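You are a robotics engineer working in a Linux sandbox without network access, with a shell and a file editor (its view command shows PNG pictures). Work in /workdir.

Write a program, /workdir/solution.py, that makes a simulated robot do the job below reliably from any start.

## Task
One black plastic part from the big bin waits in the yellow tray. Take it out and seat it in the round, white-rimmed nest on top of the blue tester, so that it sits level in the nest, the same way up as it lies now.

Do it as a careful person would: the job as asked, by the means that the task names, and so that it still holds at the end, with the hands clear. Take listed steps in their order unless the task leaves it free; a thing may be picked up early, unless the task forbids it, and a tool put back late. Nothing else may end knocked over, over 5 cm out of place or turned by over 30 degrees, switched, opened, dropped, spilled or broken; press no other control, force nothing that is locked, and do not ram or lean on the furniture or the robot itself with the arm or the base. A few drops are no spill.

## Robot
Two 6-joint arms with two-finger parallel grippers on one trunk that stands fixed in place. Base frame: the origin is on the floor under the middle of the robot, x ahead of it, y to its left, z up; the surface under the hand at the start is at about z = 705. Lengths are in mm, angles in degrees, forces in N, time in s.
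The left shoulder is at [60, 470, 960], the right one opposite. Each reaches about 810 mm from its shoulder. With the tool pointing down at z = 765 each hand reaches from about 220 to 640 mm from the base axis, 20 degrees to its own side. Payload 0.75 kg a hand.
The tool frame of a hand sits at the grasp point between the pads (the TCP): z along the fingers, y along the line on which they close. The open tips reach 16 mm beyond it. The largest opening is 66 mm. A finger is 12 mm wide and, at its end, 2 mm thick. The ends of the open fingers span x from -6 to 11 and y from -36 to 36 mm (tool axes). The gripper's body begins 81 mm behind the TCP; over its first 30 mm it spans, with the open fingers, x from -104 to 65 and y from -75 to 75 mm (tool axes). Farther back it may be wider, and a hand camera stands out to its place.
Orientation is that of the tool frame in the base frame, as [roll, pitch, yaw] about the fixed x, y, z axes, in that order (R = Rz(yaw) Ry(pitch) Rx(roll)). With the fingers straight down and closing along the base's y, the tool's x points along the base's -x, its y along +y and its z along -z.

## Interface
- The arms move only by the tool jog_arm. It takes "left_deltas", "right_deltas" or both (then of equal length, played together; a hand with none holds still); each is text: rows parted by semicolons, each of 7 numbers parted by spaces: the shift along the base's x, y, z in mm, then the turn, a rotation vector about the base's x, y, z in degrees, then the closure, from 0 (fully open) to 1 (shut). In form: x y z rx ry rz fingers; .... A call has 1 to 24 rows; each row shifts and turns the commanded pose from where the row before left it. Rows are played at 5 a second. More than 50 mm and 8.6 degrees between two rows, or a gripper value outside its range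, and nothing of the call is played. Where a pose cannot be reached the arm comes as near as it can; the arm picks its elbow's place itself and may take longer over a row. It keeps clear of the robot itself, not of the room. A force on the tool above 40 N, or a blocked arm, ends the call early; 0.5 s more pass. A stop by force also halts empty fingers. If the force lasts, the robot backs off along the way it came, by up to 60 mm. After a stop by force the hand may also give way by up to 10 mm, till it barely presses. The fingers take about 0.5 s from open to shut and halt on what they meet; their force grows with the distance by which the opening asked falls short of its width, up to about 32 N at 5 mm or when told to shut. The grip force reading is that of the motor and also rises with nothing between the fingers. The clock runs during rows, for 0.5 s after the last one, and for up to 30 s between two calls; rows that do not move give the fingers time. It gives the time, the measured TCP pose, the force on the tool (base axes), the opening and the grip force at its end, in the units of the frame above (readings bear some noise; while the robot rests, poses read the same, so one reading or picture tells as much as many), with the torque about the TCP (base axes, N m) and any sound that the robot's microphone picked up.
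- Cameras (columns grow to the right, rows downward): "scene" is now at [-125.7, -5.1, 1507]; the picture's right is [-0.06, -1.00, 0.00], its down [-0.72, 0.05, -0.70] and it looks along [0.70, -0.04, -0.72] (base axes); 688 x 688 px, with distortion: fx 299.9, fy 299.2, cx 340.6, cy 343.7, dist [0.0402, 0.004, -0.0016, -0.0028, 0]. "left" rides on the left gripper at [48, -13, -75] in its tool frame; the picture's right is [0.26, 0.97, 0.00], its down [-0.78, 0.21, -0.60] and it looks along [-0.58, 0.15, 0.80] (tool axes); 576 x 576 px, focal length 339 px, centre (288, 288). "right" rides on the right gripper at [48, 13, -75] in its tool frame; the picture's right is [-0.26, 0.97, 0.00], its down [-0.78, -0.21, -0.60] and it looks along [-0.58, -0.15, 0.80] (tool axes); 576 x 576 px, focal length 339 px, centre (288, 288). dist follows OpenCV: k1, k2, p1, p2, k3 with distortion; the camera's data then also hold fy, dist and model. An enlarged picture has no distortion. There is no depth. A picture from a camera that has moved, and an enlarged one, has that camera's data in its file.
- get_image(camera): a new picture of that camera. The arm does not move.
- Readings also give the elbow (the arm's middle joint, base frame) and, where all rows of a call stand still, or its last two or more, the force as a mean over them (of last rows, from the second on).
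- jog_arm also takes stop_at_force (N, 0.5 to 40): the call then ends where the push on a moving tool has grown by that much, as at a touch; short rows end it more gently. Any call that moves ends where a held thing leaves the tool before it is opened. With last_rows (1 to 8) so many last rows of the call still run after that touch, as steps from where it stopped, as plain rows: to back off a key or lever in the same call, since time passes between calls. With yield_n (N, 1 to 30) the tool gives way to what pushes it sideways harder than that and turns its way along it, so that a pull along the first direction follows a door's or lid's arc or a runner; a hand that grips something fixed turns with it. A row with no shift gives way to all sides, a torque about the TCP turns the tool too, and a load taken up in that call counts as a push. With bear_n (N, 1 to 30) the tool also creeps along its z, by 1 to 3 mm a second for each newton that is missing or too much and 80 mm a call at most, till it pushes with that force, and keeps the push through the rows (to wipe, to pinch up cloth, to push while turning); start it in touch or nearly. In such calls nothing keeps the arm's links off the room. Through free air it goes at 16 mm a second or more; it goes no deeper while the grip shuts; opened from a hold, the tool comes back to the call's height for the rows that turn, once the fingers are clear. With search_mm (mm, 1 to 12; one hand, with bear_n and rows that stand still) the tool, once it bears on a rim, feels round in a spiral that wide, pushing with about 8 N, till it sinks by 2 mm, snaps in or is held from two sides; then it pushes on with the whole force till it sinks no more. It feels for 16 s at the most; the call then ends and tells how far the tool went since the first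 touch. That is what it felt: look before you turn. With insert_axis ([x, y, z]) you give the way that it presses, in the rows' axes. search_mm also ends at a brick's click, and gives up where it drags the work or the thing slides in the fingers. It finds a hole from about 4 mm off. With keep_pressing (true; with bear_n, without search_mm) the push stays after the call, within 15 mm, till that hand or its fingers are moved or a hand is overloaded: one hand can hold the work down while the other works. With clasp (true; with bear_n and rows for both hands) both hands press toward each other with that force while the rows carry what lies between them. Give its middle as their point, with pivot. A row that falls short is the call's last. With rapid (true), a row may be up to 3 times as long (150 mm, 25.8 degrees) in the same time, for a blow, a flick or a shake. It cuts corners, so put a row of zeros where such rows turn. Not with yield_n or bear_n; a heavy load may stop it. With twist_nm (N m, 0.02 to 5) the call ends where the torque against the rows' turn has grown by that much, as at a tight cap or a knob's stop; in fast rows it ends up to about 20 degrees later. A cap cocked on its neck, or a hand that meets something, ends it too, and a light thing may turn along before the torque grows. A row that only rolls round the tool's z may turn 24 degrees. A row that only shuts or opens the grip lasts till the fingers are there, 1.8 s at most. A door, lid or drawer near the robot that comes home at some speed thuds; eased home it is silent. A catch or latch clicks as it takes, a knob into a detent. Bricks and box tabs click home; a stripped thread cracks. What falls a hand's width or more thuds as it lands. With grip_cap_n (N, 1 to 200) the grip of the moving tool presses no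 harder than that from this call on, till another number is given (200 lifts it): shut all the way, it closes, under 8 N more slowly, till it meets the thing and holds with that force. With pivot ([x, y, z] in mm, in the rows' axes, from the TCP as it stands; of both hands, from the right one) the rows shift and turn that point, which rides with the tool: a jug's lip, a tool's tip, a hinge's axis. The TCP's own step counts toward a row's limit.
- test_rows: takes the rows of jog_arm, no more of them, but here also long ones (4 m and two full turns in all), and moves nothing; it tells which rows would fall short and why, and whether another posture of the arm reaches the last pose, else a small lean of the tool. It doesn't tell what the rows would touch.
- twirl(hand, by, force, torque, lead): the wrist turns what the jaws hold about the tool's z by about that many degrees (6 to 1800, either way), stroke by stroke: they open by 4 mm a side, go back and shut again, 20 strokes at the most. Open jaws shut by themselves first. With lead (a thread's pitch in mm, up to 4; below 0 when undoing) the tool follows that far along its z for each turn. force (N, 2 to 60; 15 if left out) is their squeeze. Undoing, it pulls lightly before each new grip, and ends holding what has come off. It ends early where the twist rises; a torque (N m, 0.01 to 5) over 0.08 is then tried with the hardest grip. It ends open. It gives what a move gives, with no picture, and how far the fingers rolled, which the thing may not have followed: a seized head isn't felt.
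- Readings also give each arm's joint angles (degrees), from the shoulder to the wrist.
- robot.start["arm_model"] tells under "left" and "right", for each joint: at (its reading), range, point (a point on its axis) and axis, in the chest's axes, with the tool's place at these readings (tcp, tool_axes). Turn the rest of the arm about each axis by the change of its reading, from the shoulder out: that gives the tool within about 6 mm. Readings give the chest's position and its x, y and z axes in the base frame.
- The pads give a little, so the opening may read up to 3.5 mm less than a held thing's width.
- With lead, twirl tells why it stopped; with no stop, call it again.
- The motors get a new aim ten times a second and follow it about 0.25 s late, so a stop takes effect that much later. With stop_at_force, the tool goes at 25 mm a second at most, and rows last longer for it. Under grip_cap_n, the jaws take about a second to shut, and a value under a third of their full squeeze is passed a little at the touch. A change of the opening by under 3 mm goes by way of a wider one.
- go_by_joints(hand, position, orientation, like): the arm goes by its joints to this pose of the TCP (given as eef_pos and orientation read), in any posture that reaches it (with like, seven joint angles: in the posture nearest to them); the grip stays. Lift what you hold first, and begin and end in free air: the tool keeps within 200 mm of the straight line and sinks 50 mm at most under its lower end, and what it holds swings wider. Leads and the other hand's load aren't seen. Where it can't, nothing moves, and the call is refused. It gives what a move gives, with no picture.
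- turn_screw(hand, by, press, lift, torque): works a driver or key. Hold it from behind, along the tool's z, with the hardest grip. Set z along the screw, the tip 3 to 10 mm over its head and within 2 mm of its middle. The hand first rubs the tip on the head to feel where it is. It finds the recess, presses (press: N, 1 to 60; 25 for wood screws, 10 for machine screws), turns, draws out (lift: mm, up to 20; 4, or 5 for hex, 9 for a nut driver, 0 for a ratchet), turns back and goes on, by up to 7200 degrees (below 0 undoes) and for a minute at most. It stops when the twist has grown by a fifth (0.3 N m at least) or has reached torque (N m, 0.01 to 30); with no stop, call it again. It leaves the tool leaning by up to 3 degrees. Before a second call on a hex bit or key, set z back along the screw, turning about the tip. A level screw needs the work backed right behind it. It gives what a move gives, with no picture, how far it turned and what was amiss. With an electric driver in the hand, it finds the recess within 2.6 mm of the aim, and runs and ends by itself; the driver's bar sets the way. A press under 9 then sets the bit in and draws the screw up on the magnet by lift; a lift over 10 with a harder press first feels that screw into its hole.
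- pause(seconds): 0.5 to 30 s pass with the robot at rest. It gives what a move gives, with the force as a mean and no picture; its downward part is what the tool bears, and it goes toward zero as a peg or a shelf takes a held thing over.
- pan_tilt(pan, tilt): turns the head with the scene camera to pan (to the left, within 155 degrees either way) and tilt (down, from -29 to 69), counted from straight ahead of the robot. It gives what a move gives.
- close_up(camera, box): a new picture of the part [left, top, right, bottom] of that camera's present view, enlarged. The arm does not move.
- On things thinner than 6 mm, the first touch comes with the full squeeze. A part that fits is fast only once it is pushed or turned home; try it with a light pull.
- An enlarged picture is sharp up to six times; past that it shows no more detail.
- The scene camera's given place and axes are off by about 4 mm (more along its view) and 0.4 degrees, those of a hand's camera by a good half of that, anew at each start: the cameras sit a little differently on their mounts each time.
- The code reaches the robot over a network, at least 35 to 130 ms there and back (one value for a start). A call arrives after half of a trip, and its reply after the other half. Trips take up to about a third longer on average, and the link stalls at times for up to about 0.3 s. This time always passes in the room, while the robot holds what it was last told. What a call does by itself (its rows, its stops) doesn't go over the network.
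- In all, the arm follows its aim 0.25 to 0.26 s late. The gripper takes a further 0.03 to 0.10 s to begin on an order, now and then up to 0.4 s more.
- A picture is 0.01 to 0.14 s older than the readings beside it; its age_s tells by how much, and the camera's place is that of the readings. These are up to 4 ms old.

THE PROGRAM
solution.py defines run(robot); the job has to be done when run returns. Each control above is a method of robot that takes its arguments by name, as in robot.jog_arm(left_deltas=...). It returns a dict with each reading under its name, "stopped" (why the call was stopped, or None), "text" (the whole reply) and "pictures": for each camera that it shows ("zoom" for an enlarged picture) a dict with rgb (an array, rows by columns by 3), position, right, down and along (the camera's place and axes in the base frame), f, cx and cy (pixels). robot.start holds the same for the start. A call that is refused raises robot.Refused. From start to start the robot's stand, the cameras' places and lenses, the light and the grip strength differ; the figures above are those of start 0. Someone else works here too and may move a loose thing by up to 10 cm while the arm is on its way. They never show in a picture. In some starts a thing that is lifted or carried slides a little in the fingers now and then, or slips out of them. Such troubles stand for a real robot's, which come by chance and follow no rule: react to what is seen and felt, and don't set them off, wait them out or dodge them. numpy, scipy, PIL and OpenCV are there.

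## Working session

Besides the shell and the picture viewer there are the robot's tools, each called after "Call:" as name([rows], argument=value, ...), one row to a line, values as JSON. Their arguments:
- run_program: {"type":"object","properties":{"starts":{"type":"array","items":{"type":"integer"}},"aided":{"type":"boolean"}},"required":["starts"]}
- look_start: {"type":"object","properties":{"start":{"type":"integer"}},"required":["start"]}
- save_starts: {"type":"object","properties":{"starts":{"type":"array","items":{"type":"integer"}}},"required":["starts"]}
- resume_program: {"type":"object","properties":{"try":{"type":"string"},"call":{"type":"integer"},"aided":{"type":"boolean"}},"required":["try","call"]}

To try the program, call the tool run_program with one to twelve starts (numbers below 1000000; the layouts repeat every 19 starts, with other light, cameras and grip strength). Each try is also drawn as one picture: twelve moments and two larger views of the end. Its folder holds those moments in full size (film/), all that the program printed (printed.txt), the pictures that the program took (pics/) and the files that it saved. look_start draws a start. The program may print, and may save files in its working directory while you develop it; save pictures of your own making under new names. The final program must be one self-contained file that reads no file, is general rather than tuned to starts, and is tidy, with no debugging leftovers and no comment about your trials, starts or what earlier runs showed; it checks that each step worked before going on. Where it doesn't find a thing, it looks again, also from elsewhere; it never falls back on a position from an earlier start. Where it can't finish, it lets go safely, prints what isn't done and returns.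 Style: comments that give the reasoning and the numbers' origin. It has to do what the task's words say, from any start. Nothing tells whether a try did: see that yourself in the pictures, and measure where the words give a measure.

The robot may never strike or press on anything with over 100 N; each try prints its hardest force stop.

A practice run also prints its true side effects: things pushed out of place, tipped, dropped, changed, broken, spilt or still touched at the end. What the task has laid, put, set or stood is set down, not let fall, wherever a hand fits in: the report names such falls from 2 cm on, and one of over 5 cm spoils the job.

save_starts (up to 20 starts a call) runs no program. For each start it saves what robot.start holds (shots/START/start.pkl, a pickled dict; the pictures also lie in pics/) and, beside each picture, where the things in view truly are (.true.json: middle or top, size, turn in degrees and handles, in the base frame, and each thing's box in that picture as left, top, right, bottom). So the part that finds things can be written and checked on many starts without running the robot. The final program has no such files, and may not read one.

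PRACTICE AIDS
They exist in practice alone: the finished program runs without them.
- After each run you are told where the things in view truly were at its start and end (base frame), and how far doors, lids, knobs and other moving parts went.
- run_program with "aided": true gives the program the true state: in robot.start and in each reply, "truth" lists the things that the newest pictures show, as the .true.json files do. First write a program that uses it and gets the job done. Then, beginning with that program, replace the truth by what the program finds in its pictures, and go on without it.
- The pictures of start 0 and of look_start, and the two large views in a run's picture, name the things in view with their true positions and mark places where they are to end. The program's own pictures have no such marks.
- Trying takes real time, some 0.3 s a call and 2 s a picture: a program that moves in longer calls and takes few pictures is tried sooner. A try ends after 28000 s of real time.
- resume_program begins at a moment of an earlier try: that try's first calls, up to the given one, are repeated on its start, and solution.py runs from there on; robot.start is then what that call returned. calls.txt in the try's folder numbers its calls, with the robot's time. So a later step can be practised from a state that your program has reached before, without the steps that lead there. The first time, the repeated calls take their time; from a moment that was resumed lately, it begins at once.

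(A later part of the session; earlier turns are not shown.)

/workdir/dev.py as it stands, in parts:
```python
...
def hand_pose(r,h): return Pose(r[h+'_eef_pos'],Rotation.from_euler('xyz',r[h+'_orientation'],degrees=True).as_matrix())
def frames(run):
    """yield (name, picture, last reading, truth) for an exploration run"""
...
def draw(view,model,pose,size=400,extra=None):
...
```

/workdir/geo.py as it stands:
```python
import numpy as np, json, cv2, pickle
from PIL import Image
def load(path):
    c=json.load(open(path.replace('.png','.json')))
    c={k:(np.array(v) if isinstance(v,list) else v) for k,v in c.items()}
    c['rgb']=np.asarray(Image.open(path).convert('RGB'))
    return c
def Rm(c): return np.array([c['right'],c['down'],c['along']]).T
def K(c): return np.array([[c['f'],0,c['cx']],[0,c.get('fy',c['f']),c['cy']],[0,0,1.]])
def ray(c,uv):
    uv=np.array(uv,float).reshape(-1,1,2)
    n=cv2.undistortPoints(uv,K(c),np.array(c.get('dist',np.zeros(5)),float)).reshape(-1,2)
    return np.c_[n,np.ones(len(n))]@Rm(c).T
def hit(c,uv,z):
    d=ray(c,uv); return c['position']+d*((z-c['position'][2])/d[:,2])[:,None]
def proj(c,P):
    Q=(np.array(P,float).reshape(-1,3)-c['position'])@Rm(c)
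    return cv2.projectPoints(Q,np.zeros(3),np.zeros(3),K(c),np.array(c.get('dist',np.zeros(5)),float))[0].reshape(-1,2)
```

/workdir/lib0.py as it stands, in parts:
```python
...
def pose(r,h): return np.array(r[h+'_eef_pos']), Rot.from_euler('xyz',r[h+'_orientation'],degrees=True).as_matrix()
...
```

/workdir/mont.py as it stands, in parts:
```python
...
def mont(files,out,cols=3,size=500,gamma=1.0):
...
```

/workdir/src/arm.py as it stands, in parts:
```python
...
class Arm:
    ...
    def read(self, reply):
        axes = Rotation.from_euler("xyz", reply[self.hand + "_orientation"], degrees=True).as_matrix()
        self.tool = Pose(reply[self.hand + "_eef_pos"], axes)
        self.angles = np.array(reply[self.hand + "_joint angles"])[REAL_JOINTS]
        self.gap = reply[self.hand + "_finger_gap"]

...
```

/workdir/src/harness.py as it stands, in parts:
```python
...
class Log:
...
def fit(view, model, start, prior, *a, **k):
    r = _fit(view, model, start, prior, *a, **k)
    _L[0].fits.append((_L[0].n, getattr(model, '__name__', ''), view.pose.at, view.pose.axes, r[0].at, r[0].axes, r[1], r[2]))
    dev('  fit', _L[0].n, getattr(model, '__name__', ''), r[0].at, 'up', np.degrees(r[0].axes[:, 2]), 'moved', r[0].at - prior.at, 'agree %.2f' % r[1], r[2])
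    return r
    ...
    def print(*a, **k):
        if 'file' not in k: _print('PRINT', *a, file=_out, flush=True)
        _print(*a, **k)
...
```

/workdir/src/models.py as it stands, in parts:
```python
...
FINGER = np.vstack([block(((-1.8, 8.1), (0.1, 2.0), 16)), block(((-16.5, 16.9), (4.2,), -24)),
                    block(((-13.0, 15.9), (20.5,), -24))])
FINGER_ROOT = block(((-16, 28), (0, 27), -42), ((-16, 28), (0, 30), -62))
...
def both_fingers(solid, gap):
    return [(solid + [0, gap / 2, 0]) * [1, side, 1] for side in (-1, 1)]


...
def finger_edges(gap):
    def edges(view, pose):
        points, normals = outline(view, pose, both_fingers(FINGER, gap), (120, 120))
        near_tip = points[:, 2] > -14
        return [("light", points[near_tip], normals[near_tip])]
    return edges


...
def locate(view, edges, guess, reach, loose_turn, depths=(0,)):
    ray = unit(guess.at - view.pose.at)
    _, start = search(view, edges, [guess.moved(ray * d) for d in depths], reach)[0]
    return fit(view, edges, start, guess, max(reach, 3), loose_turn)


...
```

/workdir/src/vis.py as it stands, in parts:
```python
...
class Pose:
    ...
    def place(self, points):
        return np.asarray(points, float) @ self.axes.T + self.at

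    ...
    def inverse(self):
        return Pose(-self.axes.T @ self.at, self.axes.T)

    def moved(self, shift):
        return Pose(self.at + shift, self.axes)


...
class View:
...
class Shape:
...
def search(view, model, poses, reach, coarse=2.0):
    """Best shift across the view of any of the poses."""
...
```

```bash
cd /workdir; tail -22 runs/013_start8/dev.txt | head -8 | cut -c1-150; cat > t5.py <<'EOF'
from dev import *
exec(open('src/models.py').read())
ims=[]
for d in ['013_start2','013_start3','013_start8','013_start17','012_start9','009_start4']:
    fr=[f for f in frames('runs/'+d) if f[0].endswith('left.png')]
    held=[f for f in fr if f[2]['left_finger_gap']<62][1]
    s=d+':'
    for f,c,r,T in fr[:5]:
        tp=hand_pose(r,'left');gap=r['left_finger_gap'];v=View(c);m=finger_edges(gap)
        sc,p=search(v,m,[tp.moved(v.pose.axes[:,2]*d) for d in(-5,-2.5,0,2.5,5)],9,1.5)[0]
        p,ag,n=fit(v,m,Pose(p.at,tp.axes),tp,3,0.3,(3,2,1,0.7));mount=p.inverse()@v.pose
        if f==fr[0][0] and d in('013_start2','013_start8'): ims.append(draw(v,m,p,500))
        f2,c2,r2,T2=held;t2=hand_pose(r2,'left');v=View(c2,t2@mount);v.covered=[Shape(v,t2,F) for S in(FINGER,FINGER_ROOT) for F in both_fingers(S,r2['left_finger_gap'])]
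        g=Pose(t2.place([3,0,0])-[0,0,28]);q,a2,n=locate(v,part_edges,g,10,5,(-5,0,5))
        s+=' | %.2f %s'%(ag,(t2.inverse()@q).place([0,0,28]).round(1))
    print(s,r2['left_finger_gap'])
fs=sorted(glob.glob('runs/013_start8/pics/*left.png'))
ims+=[fs[-1],sorted(glob.glob('runs/009_start2/pics/*left.png'))[-1]]
mont.mont(ims,'pics/m.png',2,500,0.8)
EOF
python3 t5.py
```

```text
move 60 left [ 341.3 -151.1  781. ] err [-0.6 -0.2  0.9 -0.1 -0.2  0.4] gap 66.0 J [66.  60.8 50.1 -2.1 35.6  1.8]
  fit 61 part_edges [ 340.7 -146.8  710. ] up [-1.6  1.2 57.3] moved [ 0.4 -0.2 -0.1] agree 0.96 70
move 62 left [ 341.2 -151.7  767.6] err [-1.  -0.7  0.6 -0.2  0.  -0.2] gap 66.0 J [65.9 62.2 50.  -1.2 33.8  0.6]
  fit 63 part_edges [ 340.3 -146.1  710.1] up [-1.4  0.9 57.3] moved [-0.4  0.6  0.1] agree 0.98 79
move 64 left [ 343.1 -149.7  733.7] err [ 1.2  0.8 -1.4  0.2  0.1  0.2] gap 66.0 J [65.8 66.5 48.  -2.  32.3  1.6]
  fit 65 part_edges [ 341.2 -148.7  706.9] up [-1.7  1.1 57.3] moved [ 0.9 -2.6 -3.2] agree 0.39 66
Traceback (most recent call last):
  File "solution.py", line 741, in run
013_start2: | 0.72 [4.7 1.2 0.8] | 1.00 [ 5.6  0.  -2.1] | 0.99 [ 5.6  0.  -2. ] | 0.76 [4.7 1.3 0.8] | 0.99 [ 5.6  0.  -2.1] 57.0
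013_start3: | 1.00 [-0.9 -0.2 -2.3] | 1.00 [-0.9 -0.2 -2.3] | 0.99 [-0.9 -0.2 -2.3] | 0.99 [-0.9 -0.2 -2.3] | 0.98 [-0.9 -0.2 -2.3] 57.0
013_start8: | 0.96 [ 0.1  0.  -2.2] | 1.00 [-0.2  0.7 -1.7] | 0.99 [-0.2  0.7 -1.7] | 0.98 [-0.2  0.7 -1.7] | 0.99 [-0.2  0.7 -1.7] 57.2
013_start17: | 0.95 [ 2.6 -0.   0. ] | 1.00 [2.6 0.  0. ] | 0.98 [ 2.6 -0.   0.1] | 0.99 [2.6 0.  0.1] | 0.98 [2.6 0.  0.1] 57.5
012_start9: | 1.00 [ 2.6 -0.3  2. ] | 0.98 [ 2.6 -0.3  2. ] | 1.00 [ 2.7 -0.2  2. ] | 1.00 [ 2.6 -0.3  2. ] | 1.00 [ 2.6 -0.3  2. ] 59.3
009_start4: | 0.97 [-0.4 -0.2  6.9] | 1.00 [-0.4 -0.2  6.9] | 1.00 [-0.4 -0.2  6.9] | 1.00 [-0.4 -0.2  6.9] | 1.00 [-0.4 -0.2  6.9] 59.8
```

View /workdir/pics/m.png

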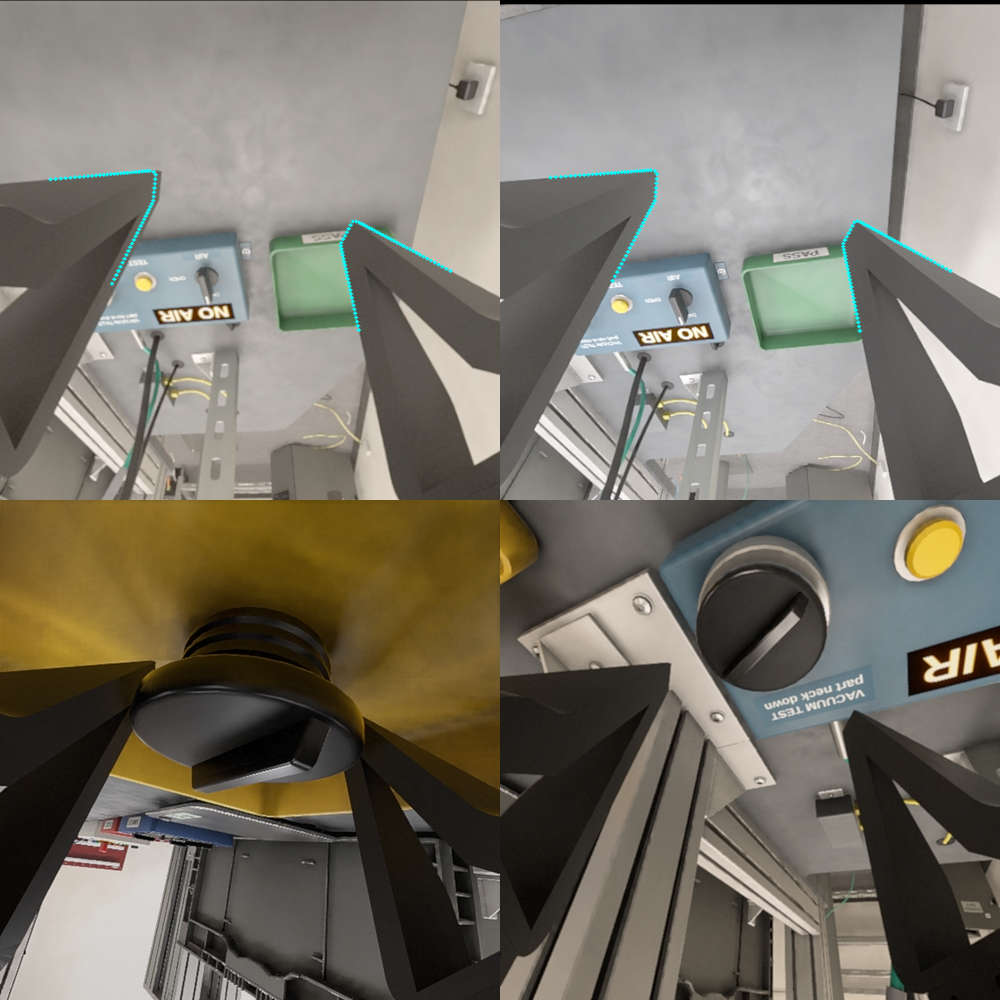

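```bash
cd /workdir; ls; cat build.sh; wc -l src/*.py; cat src/vis.py
```

```text
build.sh
dev.py
fitfinger.py
fitpart.py
fitshape.py
geo.py
joints.py
lib0.py
mont.py
mounts.py
pics
runs
shots
solution.py
src
start0
t1.py
t2.py
t3.py
t4.py
t5.py
#!/bin/bash
cd /workdir
if [ "$1" = final ]; then cat src/vis.py src/models.py src/arm.py src/job.py > solution.py
else cat src/vis.py src/models.py src/arm.py src/job.py src/harness.py > solution.py; fi
python3 -c "import solution" && rm -f dev.txt; wc -l solution.py
  133 src/arm.py
   36 src/exp1.py
   67 src/harness.py
  133 src/job.py
  151 src/models.py
  225 src/vis.py
  745 total
import cv2
import numpy as np
from scipy.ndimage import gaussian_filter1d
from scipy.spatial.transform import Rotation

UP = np.array([0.0, 0.0, 1.0])


def unit(v):
    return v / np.linalg.norm(v, axis=-1, keepdims=True)


def turn(rotvec):
    return cv2.Rodrigues(np.radians(np.asarray(rotvec, float)))[0]


def rotvec(matrix):
    return Rotation.from_matrix(matrix).as_rotvec(degrees=True)


class Pose:
    def __init__(self, at, axes=None):
        self.at = np.array(at, float)
        self.axes = np.eye(3) if axes is None else np.array(axes, float)

    def place(self, points):
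        return np.asarray(points, float) @ self.axes.T + self.at

    def __matmul__(self, other):
        return Pose(self.place(other.at), self.axes @ other.axes)

    def inverse(self):
        return Pose(-self.axes.T @ self.at, self.axes.T)

    def moved(self, shift):
        return Pose(self.at + shift, self.axes)


def circle(radius, z, count=48):
    a = np.arange(count) * 2 * np.pi / count
    return np.c_[radius * np.cos(a), radius * np.sin(a), np.full(count, float(z))]


def lathe(*profile):
    return np.vstack([circle(r, z) for r, z in profile])


def block(*sections):
    return np.array([[x, y, z] for xs, ys, z in sections for x in xs for y in ys], float)


class View:
    def __init__(self, picture, pose=None):
        rgb = picture["rgb"]
        self.f, self.centre = picture["f"], np.array([picture["cx"], picture["cy"]]) - 0.5
        if picture.get("dist") is not None:
            lens = np.array([[self.f, 0, self.centre[0]], [0, picture["fy"], self.centre[1]], [0, 0, 1]])
            plain = lens.copy()
            plain[1, 1] = self.f
            rgb = cv2.undistort(rgb, lens, np.asarray(picture["dist"], float), None, plain)
        self.size = rgb.shape[0]
        axes = np.array([picture["right"], picture["down"], picture["along"]]).T
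        self.pose = pose or Pose(picture["position"], Rotation.from_matrix(axes).as_matrix())
        self.rgb = rgb.astype(np.float32)
        r, g, b = cv2.split(self.rgb)
        total = cv2.GaussianBlur(r + g + b, (0, 0), 3) + 30
        self.maps = {"light": self.rgb.max(2), "blue": (b - r) / total, "red": (r - g) / total}
        self.covered = []

    def project(self, points):
        p = (np.atleast_2d(points) - self.pose.at) @ self.pose.axes
        return self.f * p[:, :2] / np.maximum(p[:, 2:], 1.0) + self.centre

    def rays(self, pixels):
        flat = (np.atleast_2d(pixels) - self.centre) / self.f
        return np.c_[flat, np.ones(len(flat))] @ self.pose.axes.T

    def on_level(self, pixels, z):
        rays = self.rays(pixels)
        return self.pose.at + rays * ((z - self.pose.at[2]) / rays[:, 2:])

    def scale(self, point):
        return self.f / max((point - self.pose.at) @ self.pose.axes[:, 2], 1.0)

    def shows(self, pixels, margin=3.0):
        seen = ((pixels > margin) & (pixels < self.size - 1 - margin)).all(1)
        for shape in self.covered:
            seen &= shape.distance(pixels) > margin
        return seen


def sample(image, pixels):
    flat = pixels.reshape(len(pixels), -1, 2).astype(np.float32)
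    values = cv2.remap(image, flat, None, cv2.INTER_LINEAR, borderMode=cv2.BORDER_REPLICATE)
    return values.reshape(pixels.shape[:-1] + image.shape[2:])


class Shape:
    def __init__(self, view, pose, solid):
        pixels = view.project(pose.place(solid))
        order = cv2.convexHull(pixels.astype(np.float32), returnPoints=False)[:, 0]
        self.corners, self.pixels = solid[order], pixels[order]
        sides = np.roll(self.pixels, -1, 0) - self.pixels
        self.lengths = np.linalg.norm(sides, axis=1) + 1e-9
        self.normals = sides[:, ::-1] * [1, -1] / self.lengths[:, None]

    def distance(self, pixels):
        return (pixels @ self.normals.T - (self.pixels * self.normals).sum(1)).max(1)

    def rim(self, count):
        ends = np.cumsum(self.lengths)
        along = (np.arange(count) + 0.5) * ends[-1] / count
        side = np.searchsorted(ends, along)
        rest = ((ends[side] - along) / self.lengths[side])[:, None]
        points = rest * self.corners[side] + (1 - rest) * np.roll(self.corners, -1, 0)[side]
        return points, self.normals[side]


def outline(view, pose, solids, counts):
    shapes = [Shape(view, pose, solid) for solid in solids]
    points, normals = [], []
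    for shape, count in zip(shapes, counts):
        p, n = shape.rim(count)
        pixels = view.project(pose.place(p))
        free = np.ones(count, bool)
        for other in shapes:
            if other is not shape:
                free &= other.distance(pixels) > 0.5
        points.append(p[free])
        normals.append(n[free])
    return np.vstack(points), np.vstack(normals)


def snap(view, kind, pixels, normals, reach, blur):
    """Offsets along the normals of the steps up in a map, and how clear each is (0 to 1)."""
    pitch = blur / 2
    count = int(np.ceil(reach / pitch)) + 4
    steps = np.arange(-count, count + 1) * pitch
    beside = normals[:, None, None, ::-1] * [1, -1] * np.array([-2, -1, 0, 1, 2])[:, None] * blur
    grid = pixels[:, None, None] + steps[:, None, None] * normals[:, None, None] + beside
    profile = sample(view.maps[kind], grid).mean(2)
    slope = gaussian_filter1d(profile, 2, axis=1, order=1, mode="nearest") * 5
    level = gaussian_filter1d(profile, 6, axis=1, mode="nearest") + 15 if kind == "light" else 0.25
    clear = slope / level
    peaks = (slope >= np.roll(slope, 1, 1)) & (slope >= np.roll(slope, -1, 1))
    best = 1 + np.argmax((clear * peaks * np.exp(-0.5 * (steps / (0.6 * reach)) ** 2))[:, 1:-1], 1)
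    rows = np.arange(len(pixels))
    before, top, after = (slope[rows, best + i] for i in (-1, 0, 1))
    fine = np.clip(0.5 * (before - after) / np.minimum(before - 2 * top + after, -1e-9), -1, 1)
    return steps[best] + fine * pitch, np.clip((clear * peaks)[rows, best] / 0.2, 0, 1)


def visible_edges(view, model, pose):
    for kind, points, normals in model(view, pose):
        pixels = view.project(pose.place(points))
        seen = view.shows(pixels)
        if seen.any():
            yield kind, points[seen], pixels[seen], normals[seen]


def fit(view, model, start, prior, loose_at, loose_turn, reaches=(4, 3, 2, 1.5, 1.2)):
    pose = start
    scale = view.scale(start.at)
    blur = max(0.9, 0.3 * scale)
    loose = np.r_[np.ones(3) * loose_at, np.ones(3) * loose_turn]
    agree = 0.0
    for reach in reaches:
        found = []
        for kind, points, pixels, normals in visible_edges(view, model, pose):
            offset, clear = snap(view, kind, pixels, normals, max(2.0, reach * scale), blur)
            found.append((points, pixels + offset[:, None] * normals, normals, clear))
        if not found:
            return pose, 0.0, 0
        points, edges, normals, clear = (np.concatenate(part) for part in zip(*found))
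        spread = max(0.5, 0.25 * reach * scale)
        for _ in range(4):
            placed = pose.place(points)
            pixels = view.project(placed)
            miss = ((edges - pixels) * normals).sum(1)
            depth = (placed - view.pose.at) @ view.pose.axes[:, 2]
            slant = ((pixels - view.centre) * normals).sum(1)
            push = np.c_[view.f * normals, -slant] @ view.pose.axes.T / depth[:, None]
            twist = np.radians(np.cross(placed - pose.at, push))
            jacobian = np.c_[push @ prior.axes, twist @ prior.axes]
            weight = clear / (1 + (miss / spread) ** 2) ** 2 / (3 * spread) ** 2
            drift = np.r_[(pose.at - prior.at) @ prior.axes, rotvec(prior.axes.T @ pose.axes)]
            step = np.linalg.solve(jacobian.T @ (weight[:, None] * jacobian) + np.diag(loose ** -2),
                                   jacobian.T @ (weight * miss) - drift / loose ** 2)
            pose = Pose(pose.at + prior.axes @ step[:3], turn(prior.axes @ step[3:]) @ pose.axes)
        agree = np.mean(clear * (np.abs(miss) < max(1.0, 0.6 * scale)))
    return pose, agree, len(points)


def search(view, model, poses, reach, coarse=2.0):
    """Best shift across the view of any of the poses."""
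    scale = view.scale(poses[0].at)
    shrink = min(1.0, 1.0 / (coarse * scale) * 1.5)
    fields = {}
    span = int(np.ceil(reach * scale * shrink))
    results = []
    for pose in poses:
        total, count = np.zeros((2 * span + 1, 2 * span + 1), np.float32), 0
        for kind, points, normals in model(view, pose):
            if kind not in fields:
                image = cv2.resize(view.maps[kind], None, fx=shrink, fy=shrink, interpolation=cv2.INTER_AREA)
                image = cv2.GaussianBlur(np.log(image + 15) if kind == "light" else image * 4, (0, 0), 1.0)
                field = np.array(np.gradient(image)[::-1])
                field /= np.sqrt((field ** 2).sum(0) + 0.04 ** 2)
                grid = (np.indices(image.shape)[::-1].reshape(2, -1).T + 0.5) / shrink - 0.5
                field *= view.shows(grid).reshape(image.shape)
                fields[kind] = np.pad(field, ((0, 0), (2 * span + 1,) * 2, (2 * span + 1,) * 2)).astype(np.float32)
            field = fields[kind]
            cells = np.round((view.project(pose.place(points)) + 0.5) * shrink - 0.5).astype(int) + span + 1
            for (u, v), normal in zip(cells, normals.astype(np.float32)):
                if 0 <= min(u, v) and max(u, v) + 2 * span < field.shape[1]:
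                    patch = field[:, v:v + 2 * span + 1, u:u + 2 * span + 1]
                    facing = np.maximum(normal[0] * patch[0] + normal[1] * patch[1], 0)
                    total += facing ** 4
            count += len(points)
        v, u = np.unravel_index(np.argmax(total), total.shape)
        pixel = view.project(pose.at)[0] + (np.array([u, v]) - span) / shrink
        at = view.pose.at + view.rays(pixel)[0] * view.f / view.scale(pose.at)
        swing = np.degrees(np.cross(unit(pose.at - view.pose.at), unit(at - view.pose.at)))
        results.append((total[v, u] / max(count, 1), Pose(at, turn(swing) @ pose.axes)))
    return sorted(results, key=lambda result: -result[0])
```

```bash
cd /workdir; cat src/models.py; cat src/arm.py
```

```text
BENCH_Z = 705.0
FLANGE = lathe((29.6, 31.2), (30.8, 30.3), (30.8, 25.9), (29.8, 24.4))
NECK = lathe((22, 23.3), (22, 3.8), (20.7, 0))
RIB = block(((-22, 22), (-2.5, 2.5), 40.4), ((-27.7, 27.7), (-3.6, 3.6), 31.2))
PART = [FLANGE, NECK, RIB]
FLANGE_TOP = 31.2
MIDDLE = np.array([0.0, 0.0, 27.0])

NEST_DEPTH = 13.8
NEST_ABOVE_BENCH = 43.0
RING = lathe((33.1, NEST_DEPTH), (34.1, 12.8), (34.1, -1.5))
RING_TOP = lathe((33.1, NEST_DEPTH), (34.1, 12.8))
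RING_MOUTH, RING_THROAT, NEST_FLOOR = circle(27.9, NEST_DEPTH), circle(26, 11.9), circle(26, 0)

FINGER = np.vstack([block(((-1.8, 8.1), (0.1, 2.0), 16)), block(((-16.5, 16.9), (4.2,), -24)),
                    block(((-13.0, 15.9), (20.5,), -24))])
FINGER_ROOT = block(((-16, 28), (0, 27), -42), ((-16, 28), (0, 30), -62))
FULL_GAP = 66.0


def both_fingers(solid, gap):
    return [(solid + [0, gap / 2, 0]) * [1, side, 1] for side in (-1, 1)]


def part_edges(view, pose):
    return [("light", *outline(view, pose, PART, (80, 50, 40)))]


def nest_edges(view, pose):
    ring, ring_normals = Shape(view, pose, RING).rim(60)
    top, top_normals = Shape(view, pose, RING_TOP).rim(40)
    mouth, mouth_normals = Shape(view, pose, RING_MOUTH).rim(40)
    red, red_normals = [], []
    floor, throat = Shape(view, pose, NEST_FLOOR), Shape(view, pose, RING_THROAT)
    for shape, other in ((floor, throat), (throat, floor)):
        points, normals = shape.rim(50)
        inside = other.distance(view.project(pose.place(points))) < 0
        red.append(points[inside])
        red_normals.append(-normals[inside])
    return [("blue", ring, ring_normals),
            ("light", np.vstack([top, mouth]), np.vstack([-top_normals, mouth_normals])),
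            ("red", np.vstack(red), np.vstack(red_normals))]


def finger_edges(gap):
    def edges(view, pose):
        points, normals = outline(view, pose, both_fingers(FINGER, gap), (120, 120))
        near_tip = points[:, 2] > -14
        return [("light", points[near_tip], normals[near_tip])]
    return edges


def rib_turn(view, pose):
    angles = np.radians(np.arange(-90, 90, 1.5))
    along, across = np.meshgrid(np.arange(-17, 17.1, 1.0), np.arange(-9, 9.1, 0.4))
    scores = []
    for a in angles:
        local = np.stack([along * np.cos(a) - across * np.sin(a), along * np.sin(a) + across * np.cos(a),
                          np.full(along.shape, 37.0)], -1)
        pixels = view.project(pose.place(local.reshape(-1, 3))).reshape(along.shape + (2,))
        shade = np.log(sample(view.maps["light"], pixels) + 10)
        slope = gaussian_filter1d(shade, 1.2, axis=0, order=1)
        scores.append((np.median(slope, 1) ** 2).sum())
    scores = gaussian_filter1d(np.array(scores), 1.0, mode="wrap")
    best = np.argmax(scores)
    return np.degrees(angles[best]), scores[best] / np.median(scores)


def with_rib(view, pose):
    angle, clear = rib_turn(view, pose)
    return Pose(pose.at, pose.axes @ turn([0, 0, angle])), clear


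def tilt(pose):
    return np.degrees(np.arccos(np.clip(pose.axes[2, 2], -1, 1)))


def locate(view, edges, guess, reach, loose_turn, depths=(0,)):
    ray = unit(guess.at - view.pose.at)
    _, start = search(view, edges, [guess.moved(ray * d) for d in depths], reach)[0]
    return fit(view, edges, start, guess, max(reach, 3), loose_turn)


MAP_PITCH = 2.0
MAP_X, MAP_Y = np.meshgrid(np.arange(100, 760, MAP_PITCH), np.arange(-600, 600, MAP_PITCH), indexing="ij")


def plan_view(view, z):
    pixels = view.project(np.c_[MAP_X.ravel(), MAP_Y.ravel(), np.full(MAP_X.size, z)])
    seen = view.shows(pixels).reshape(MAP_X.shape)
    rgb = sample(view.rgb, pixels.reshape(MAP_X.shape + (2,))) + 4
    light = rgb.max(2)
    bench = seen & (light > np.median(light[seen]))
    rgb = rgb / np.median((rgb / rgb.mean(2, keepdims=True))[bench], axis=0)
    return rgb, seen


def band_mean(image, inner, outer):
    steps = np.arange(-(outer // MAP_PITCH), outer // MAP_PITCH + 1) * MAP_PITCH
    radius = np.hypot(*np.meshgrid(steps, steps))
    kernel = ((radius >= inner) & (radius <= outer)).astype(np.float32)
    return cv2.filter2D(image.astype(np.float32), -1, kernel / kernel.sum())


def peaks(score, least, z, count):
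    score, found = score.copy(), []
    while len(found) < count and score.max() > least:
        cell = np.unravel_index(np.argmax(score), score.shape)
        found.append(np.array([MAP_X[cell], MAP_Y[cell], z]))
        score[np.hypot(MAP_X - MAP_X[cell], MAP_Y - MAP_Y[cell]) < 50] = -np.inf
    return found


def nest_candidates(view):
    z = BENCH_Z + NEST_ABOVE_BENCH
    rgb, seen = plan_view(view, z)
    r, g, b = cv2.split(rgb / rgb.sum(2, keepdims=True))
    score = np.minimum(band_mean(r - g, 0, 16), 2 * band_mean(b - r, 44, 52))
    return peaks(score * seen, 0.04, z, 3)


def part_candidates(view, allowed, count=4):
    z = BENCH_Z + 28
    rgb, seen = plan_view(view, z)
    light = np.log(rgb.max(2))
    around = np.array([np.roll(band_mean(light, 0, 7), np.round(offset[:2] / MAP_PITCH).astype(int), (0, 1))
                       for offset in circle(44, 0, 12)])
    score = np.percentile(around, 30, axis=0) - band_mean(light, 0, 20)
    return peaks(score * (seen & allowed), 0.15, z, count)


def find_tray(view):
    rgb, seen = plan_view(view, BENCH_Z + 35)
    r, g, b = cv2.split(rgb)
    yellow = seen & (g > 1.7 * b) & (r > 1.05 * g) & (r < 1.7 * g)
    blobs, _ = cv2.findContours(cv2.morphologyEx(yellow.astype(np.uint8), cv2.MORPH_OPEN, np.ones((3, 3))),
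                                cv2.RETR_EXTERNAL, cv2.CHAIN_APPROX_NONE)
    if not blobs:
        return None
    cells = max(blobs, key=cv2.contourArea)[:, 0]
    points = np.c_[MAP_X[cells[:, 1], cells[:, 0]], MAP_Y[cells[:, 1], cells[:, 0]]].astype(np.float32)
    centre, size, angle = cv2.minAreaRect(points)
    if min(size) < 70 or max(size) > 230:
        return None
    axes = turn([0, 0, (angle + 45) % 90 - 45])
    local = points @ axes[:2, :2]
    away = np.sign((centre - view.pose.at[:2]) @ axes[:2, :2])
    middle = (local * away).max(0) * away - 80 * away
    return Pose([*(axes[:2, :2] @ middle), BENCH_Z], axes)


REAL_JOINTS = [0, 1, 3, 4, 5, 6]
PLAY = np.array([0.15, 1.15, 0.25, 0.1, 0.1, 0.1])
SAG = np.array([0, -1.7, -1.1, 0, 0, 0]) / 300
WRIST_BEHIND = 200.0
WRIST_REACH = 580.0


class Trouble(Exception):
    pass


def tool_axes(heading, lean):
    return turn([0, 0, heading]) @ turn([0, -lean, 0]) @ np.diag([-1.0, 1.0, -1.0])


def bearing(v):
    return np.degrees(np.arctan2(v[1], v[0]))


def difference(goal, pose):
    return np.r_[goal.at - pose.at, rotvec(goal.axes @ pose.axes.T)]


def between(start, goal, step):
    change = difference(goal, start)
    count = int(np.ceil(max(np.linalg.norm(change[:3]) / step, np.linalg.norm(change[3:]) / 5, 1e-6)))
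    return [Pose(start.at + change[:3] * share, turn(change[3:] * share) @ start.axes)
            for share in np.arange(1, count + 1) / count]


class Arm:
    def __init__(self, robot, hand):
        self.robot, self.hand = robot, hand
        model = robot.start["arm_model"][hand]
        self.zero, self.limits, self.points, self.axes = (
            np.array(model[key], float)[REAL_JOINTS] for key in ("at", "range", "point", "axis"))
        self.chest = Pose(robot.start["chest position"], np.array(robot.start["chest axes"]).T)
        self.model_tool = Pose(model["tcp"], Rotation.from_matrix(np.array(model["tool_axes"]).T).as_matrix())
        self.shoulder = self.chest.place(self.points[1])
        self.closure = 0.0
        self.mount = None
        self.read(robot.start)
        self.aim, self.lead = self.angles, np.zeros(6)

    def read(self, reply):
        axes = Rotation.from_euler("xyz", reply[self.hand + "_orientation"], degrees=True).as_matrix()
        self.tool = Pose(reply[self.hand + "_eef_pos"], axes)
        self.angles = np.array(reply[self.hand + "_joint angles"])[REAL_JOINTS]
        self.gap = reply[self.hand + "_finger_gap"]

    def forward(self, angles):
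        frame, axes, points = self.chest, [], []
        for axis, point, angle in zip(self.axes, self.points, angles - self.zero):
            axes.append(frame.axes @ axis)
            points.append(frame.place(point))
            spin = turn(axis * angle)
            frame = frame @ Pose(point - spin @ point, spin)
        tool = frame @ self.model_tool
        return tool, np.vstack([np.radians(np.cross(axes, tool.at - points)).T, np.transpose(axes)])

    def solve(self, goal, angles):
        for _ in range(3):
            tool, jacobian = self.forward(angles)
            angles = angles + np.linalg.solve(jacobian.T @ jacobian + 1e-3 * np.eye(6),
                                              jacobian.T @ difference(goal, tool))
        return angles

    def reaches(self, tool):
        return np.linalg.norm(tool.place([0, 0, -WRIST_BEHIND]) - self.shoulder) < WRIST_REACH

    def play(self, rows, **options):
        for first in range(0, len(rows), 24):
            text = "; ".join(" ".join(f"{value:.3f}" for value in (*row, self.closure))
                             for row in rows[first:first + 24])
            reply = self.robot.jog_arm(**{self.hand + "_deltas": text}, **options)
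            self.read(reply)
            if reply["stopped"]:
                self.aim, self.lead = self.angles, np.zeros(6)
                return reply["stopped"]
        return None

    def stretch(self, tool):
        return np.linalg.norm((tool.place([0, 0, -150]) - self.shoulder)[:2])

    def rows_along(self, path):
        rows, pose, angles = [], self.tool, self.solve(self.tool, self.angles)
        for goal in path:
            change = self.solve(goal, angles) - angles
            lead = np.clip(self.lead + PLAY * change / 0.15, -PLAY, PLAY)
            aim = self.aim + change + lead - self.lead + SAG * (self.stretch(goal) - self.stretch(pose))
            rows.append(difference(self.forward(aim)[0], self.forward(self.aim)[0]))
            pose, angles, self.aim, self.lead = goal, angles + change, aim, lead
        return rows

    def move(self, *goals, step=20.0):
        path = [self.tool]
        for goal in goals:
            path += between(path[-1], goal, step)
        stopped = self.play(self.rows_along(path[1:]) + [np.zeros(6)])
        if stopped:
            raise Trouble(stopped)

    def settle(self, goal, within=1.5):
        for _ in range(4):
            self.move(goal)
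            if np.linalg.norm(goal.at - self.tool.at) < within:
                return

    def lower(self, depth):
        self.move(self.tool.moved(-depth * UP), step=5)

    def open_to(self, gap):
        self.closure = 1 - gap / FULL_GAP
        self.play([np.zeros(6)] * 4)

    def picture(self):
        return self.robot.get_image(camera=self.hand)["pictures"][self.hand]

    def calibrate(self):
        view, edges = View(self.picture()), finger_edges(self.gap)
        guesses = [self.tool.moved(view.pose.axes[:, 2] * depth) for depth in (-5, -2.5, 0, 2.5, 5)]
        _, rough = search(view, edges, guesses, 9, 1.5)[0]
        tool, agree, _ = fit(view, edges, Pose(rough.at, self.tool.axes), self.tool, 3, 0.3, (3, 2, 1, 0.7))
        self.mount = tool.inverse() @ view.pose
        return agree

    def look(self):
        view = View(self.picture(), self.tool @ self.mount)
        view.covered = [Shape(view, self.tool, finger)
                        for solid in (FINGER, FINGER_ROOT) for finger in both_fingers(solid, self.gap)]
        return view
```

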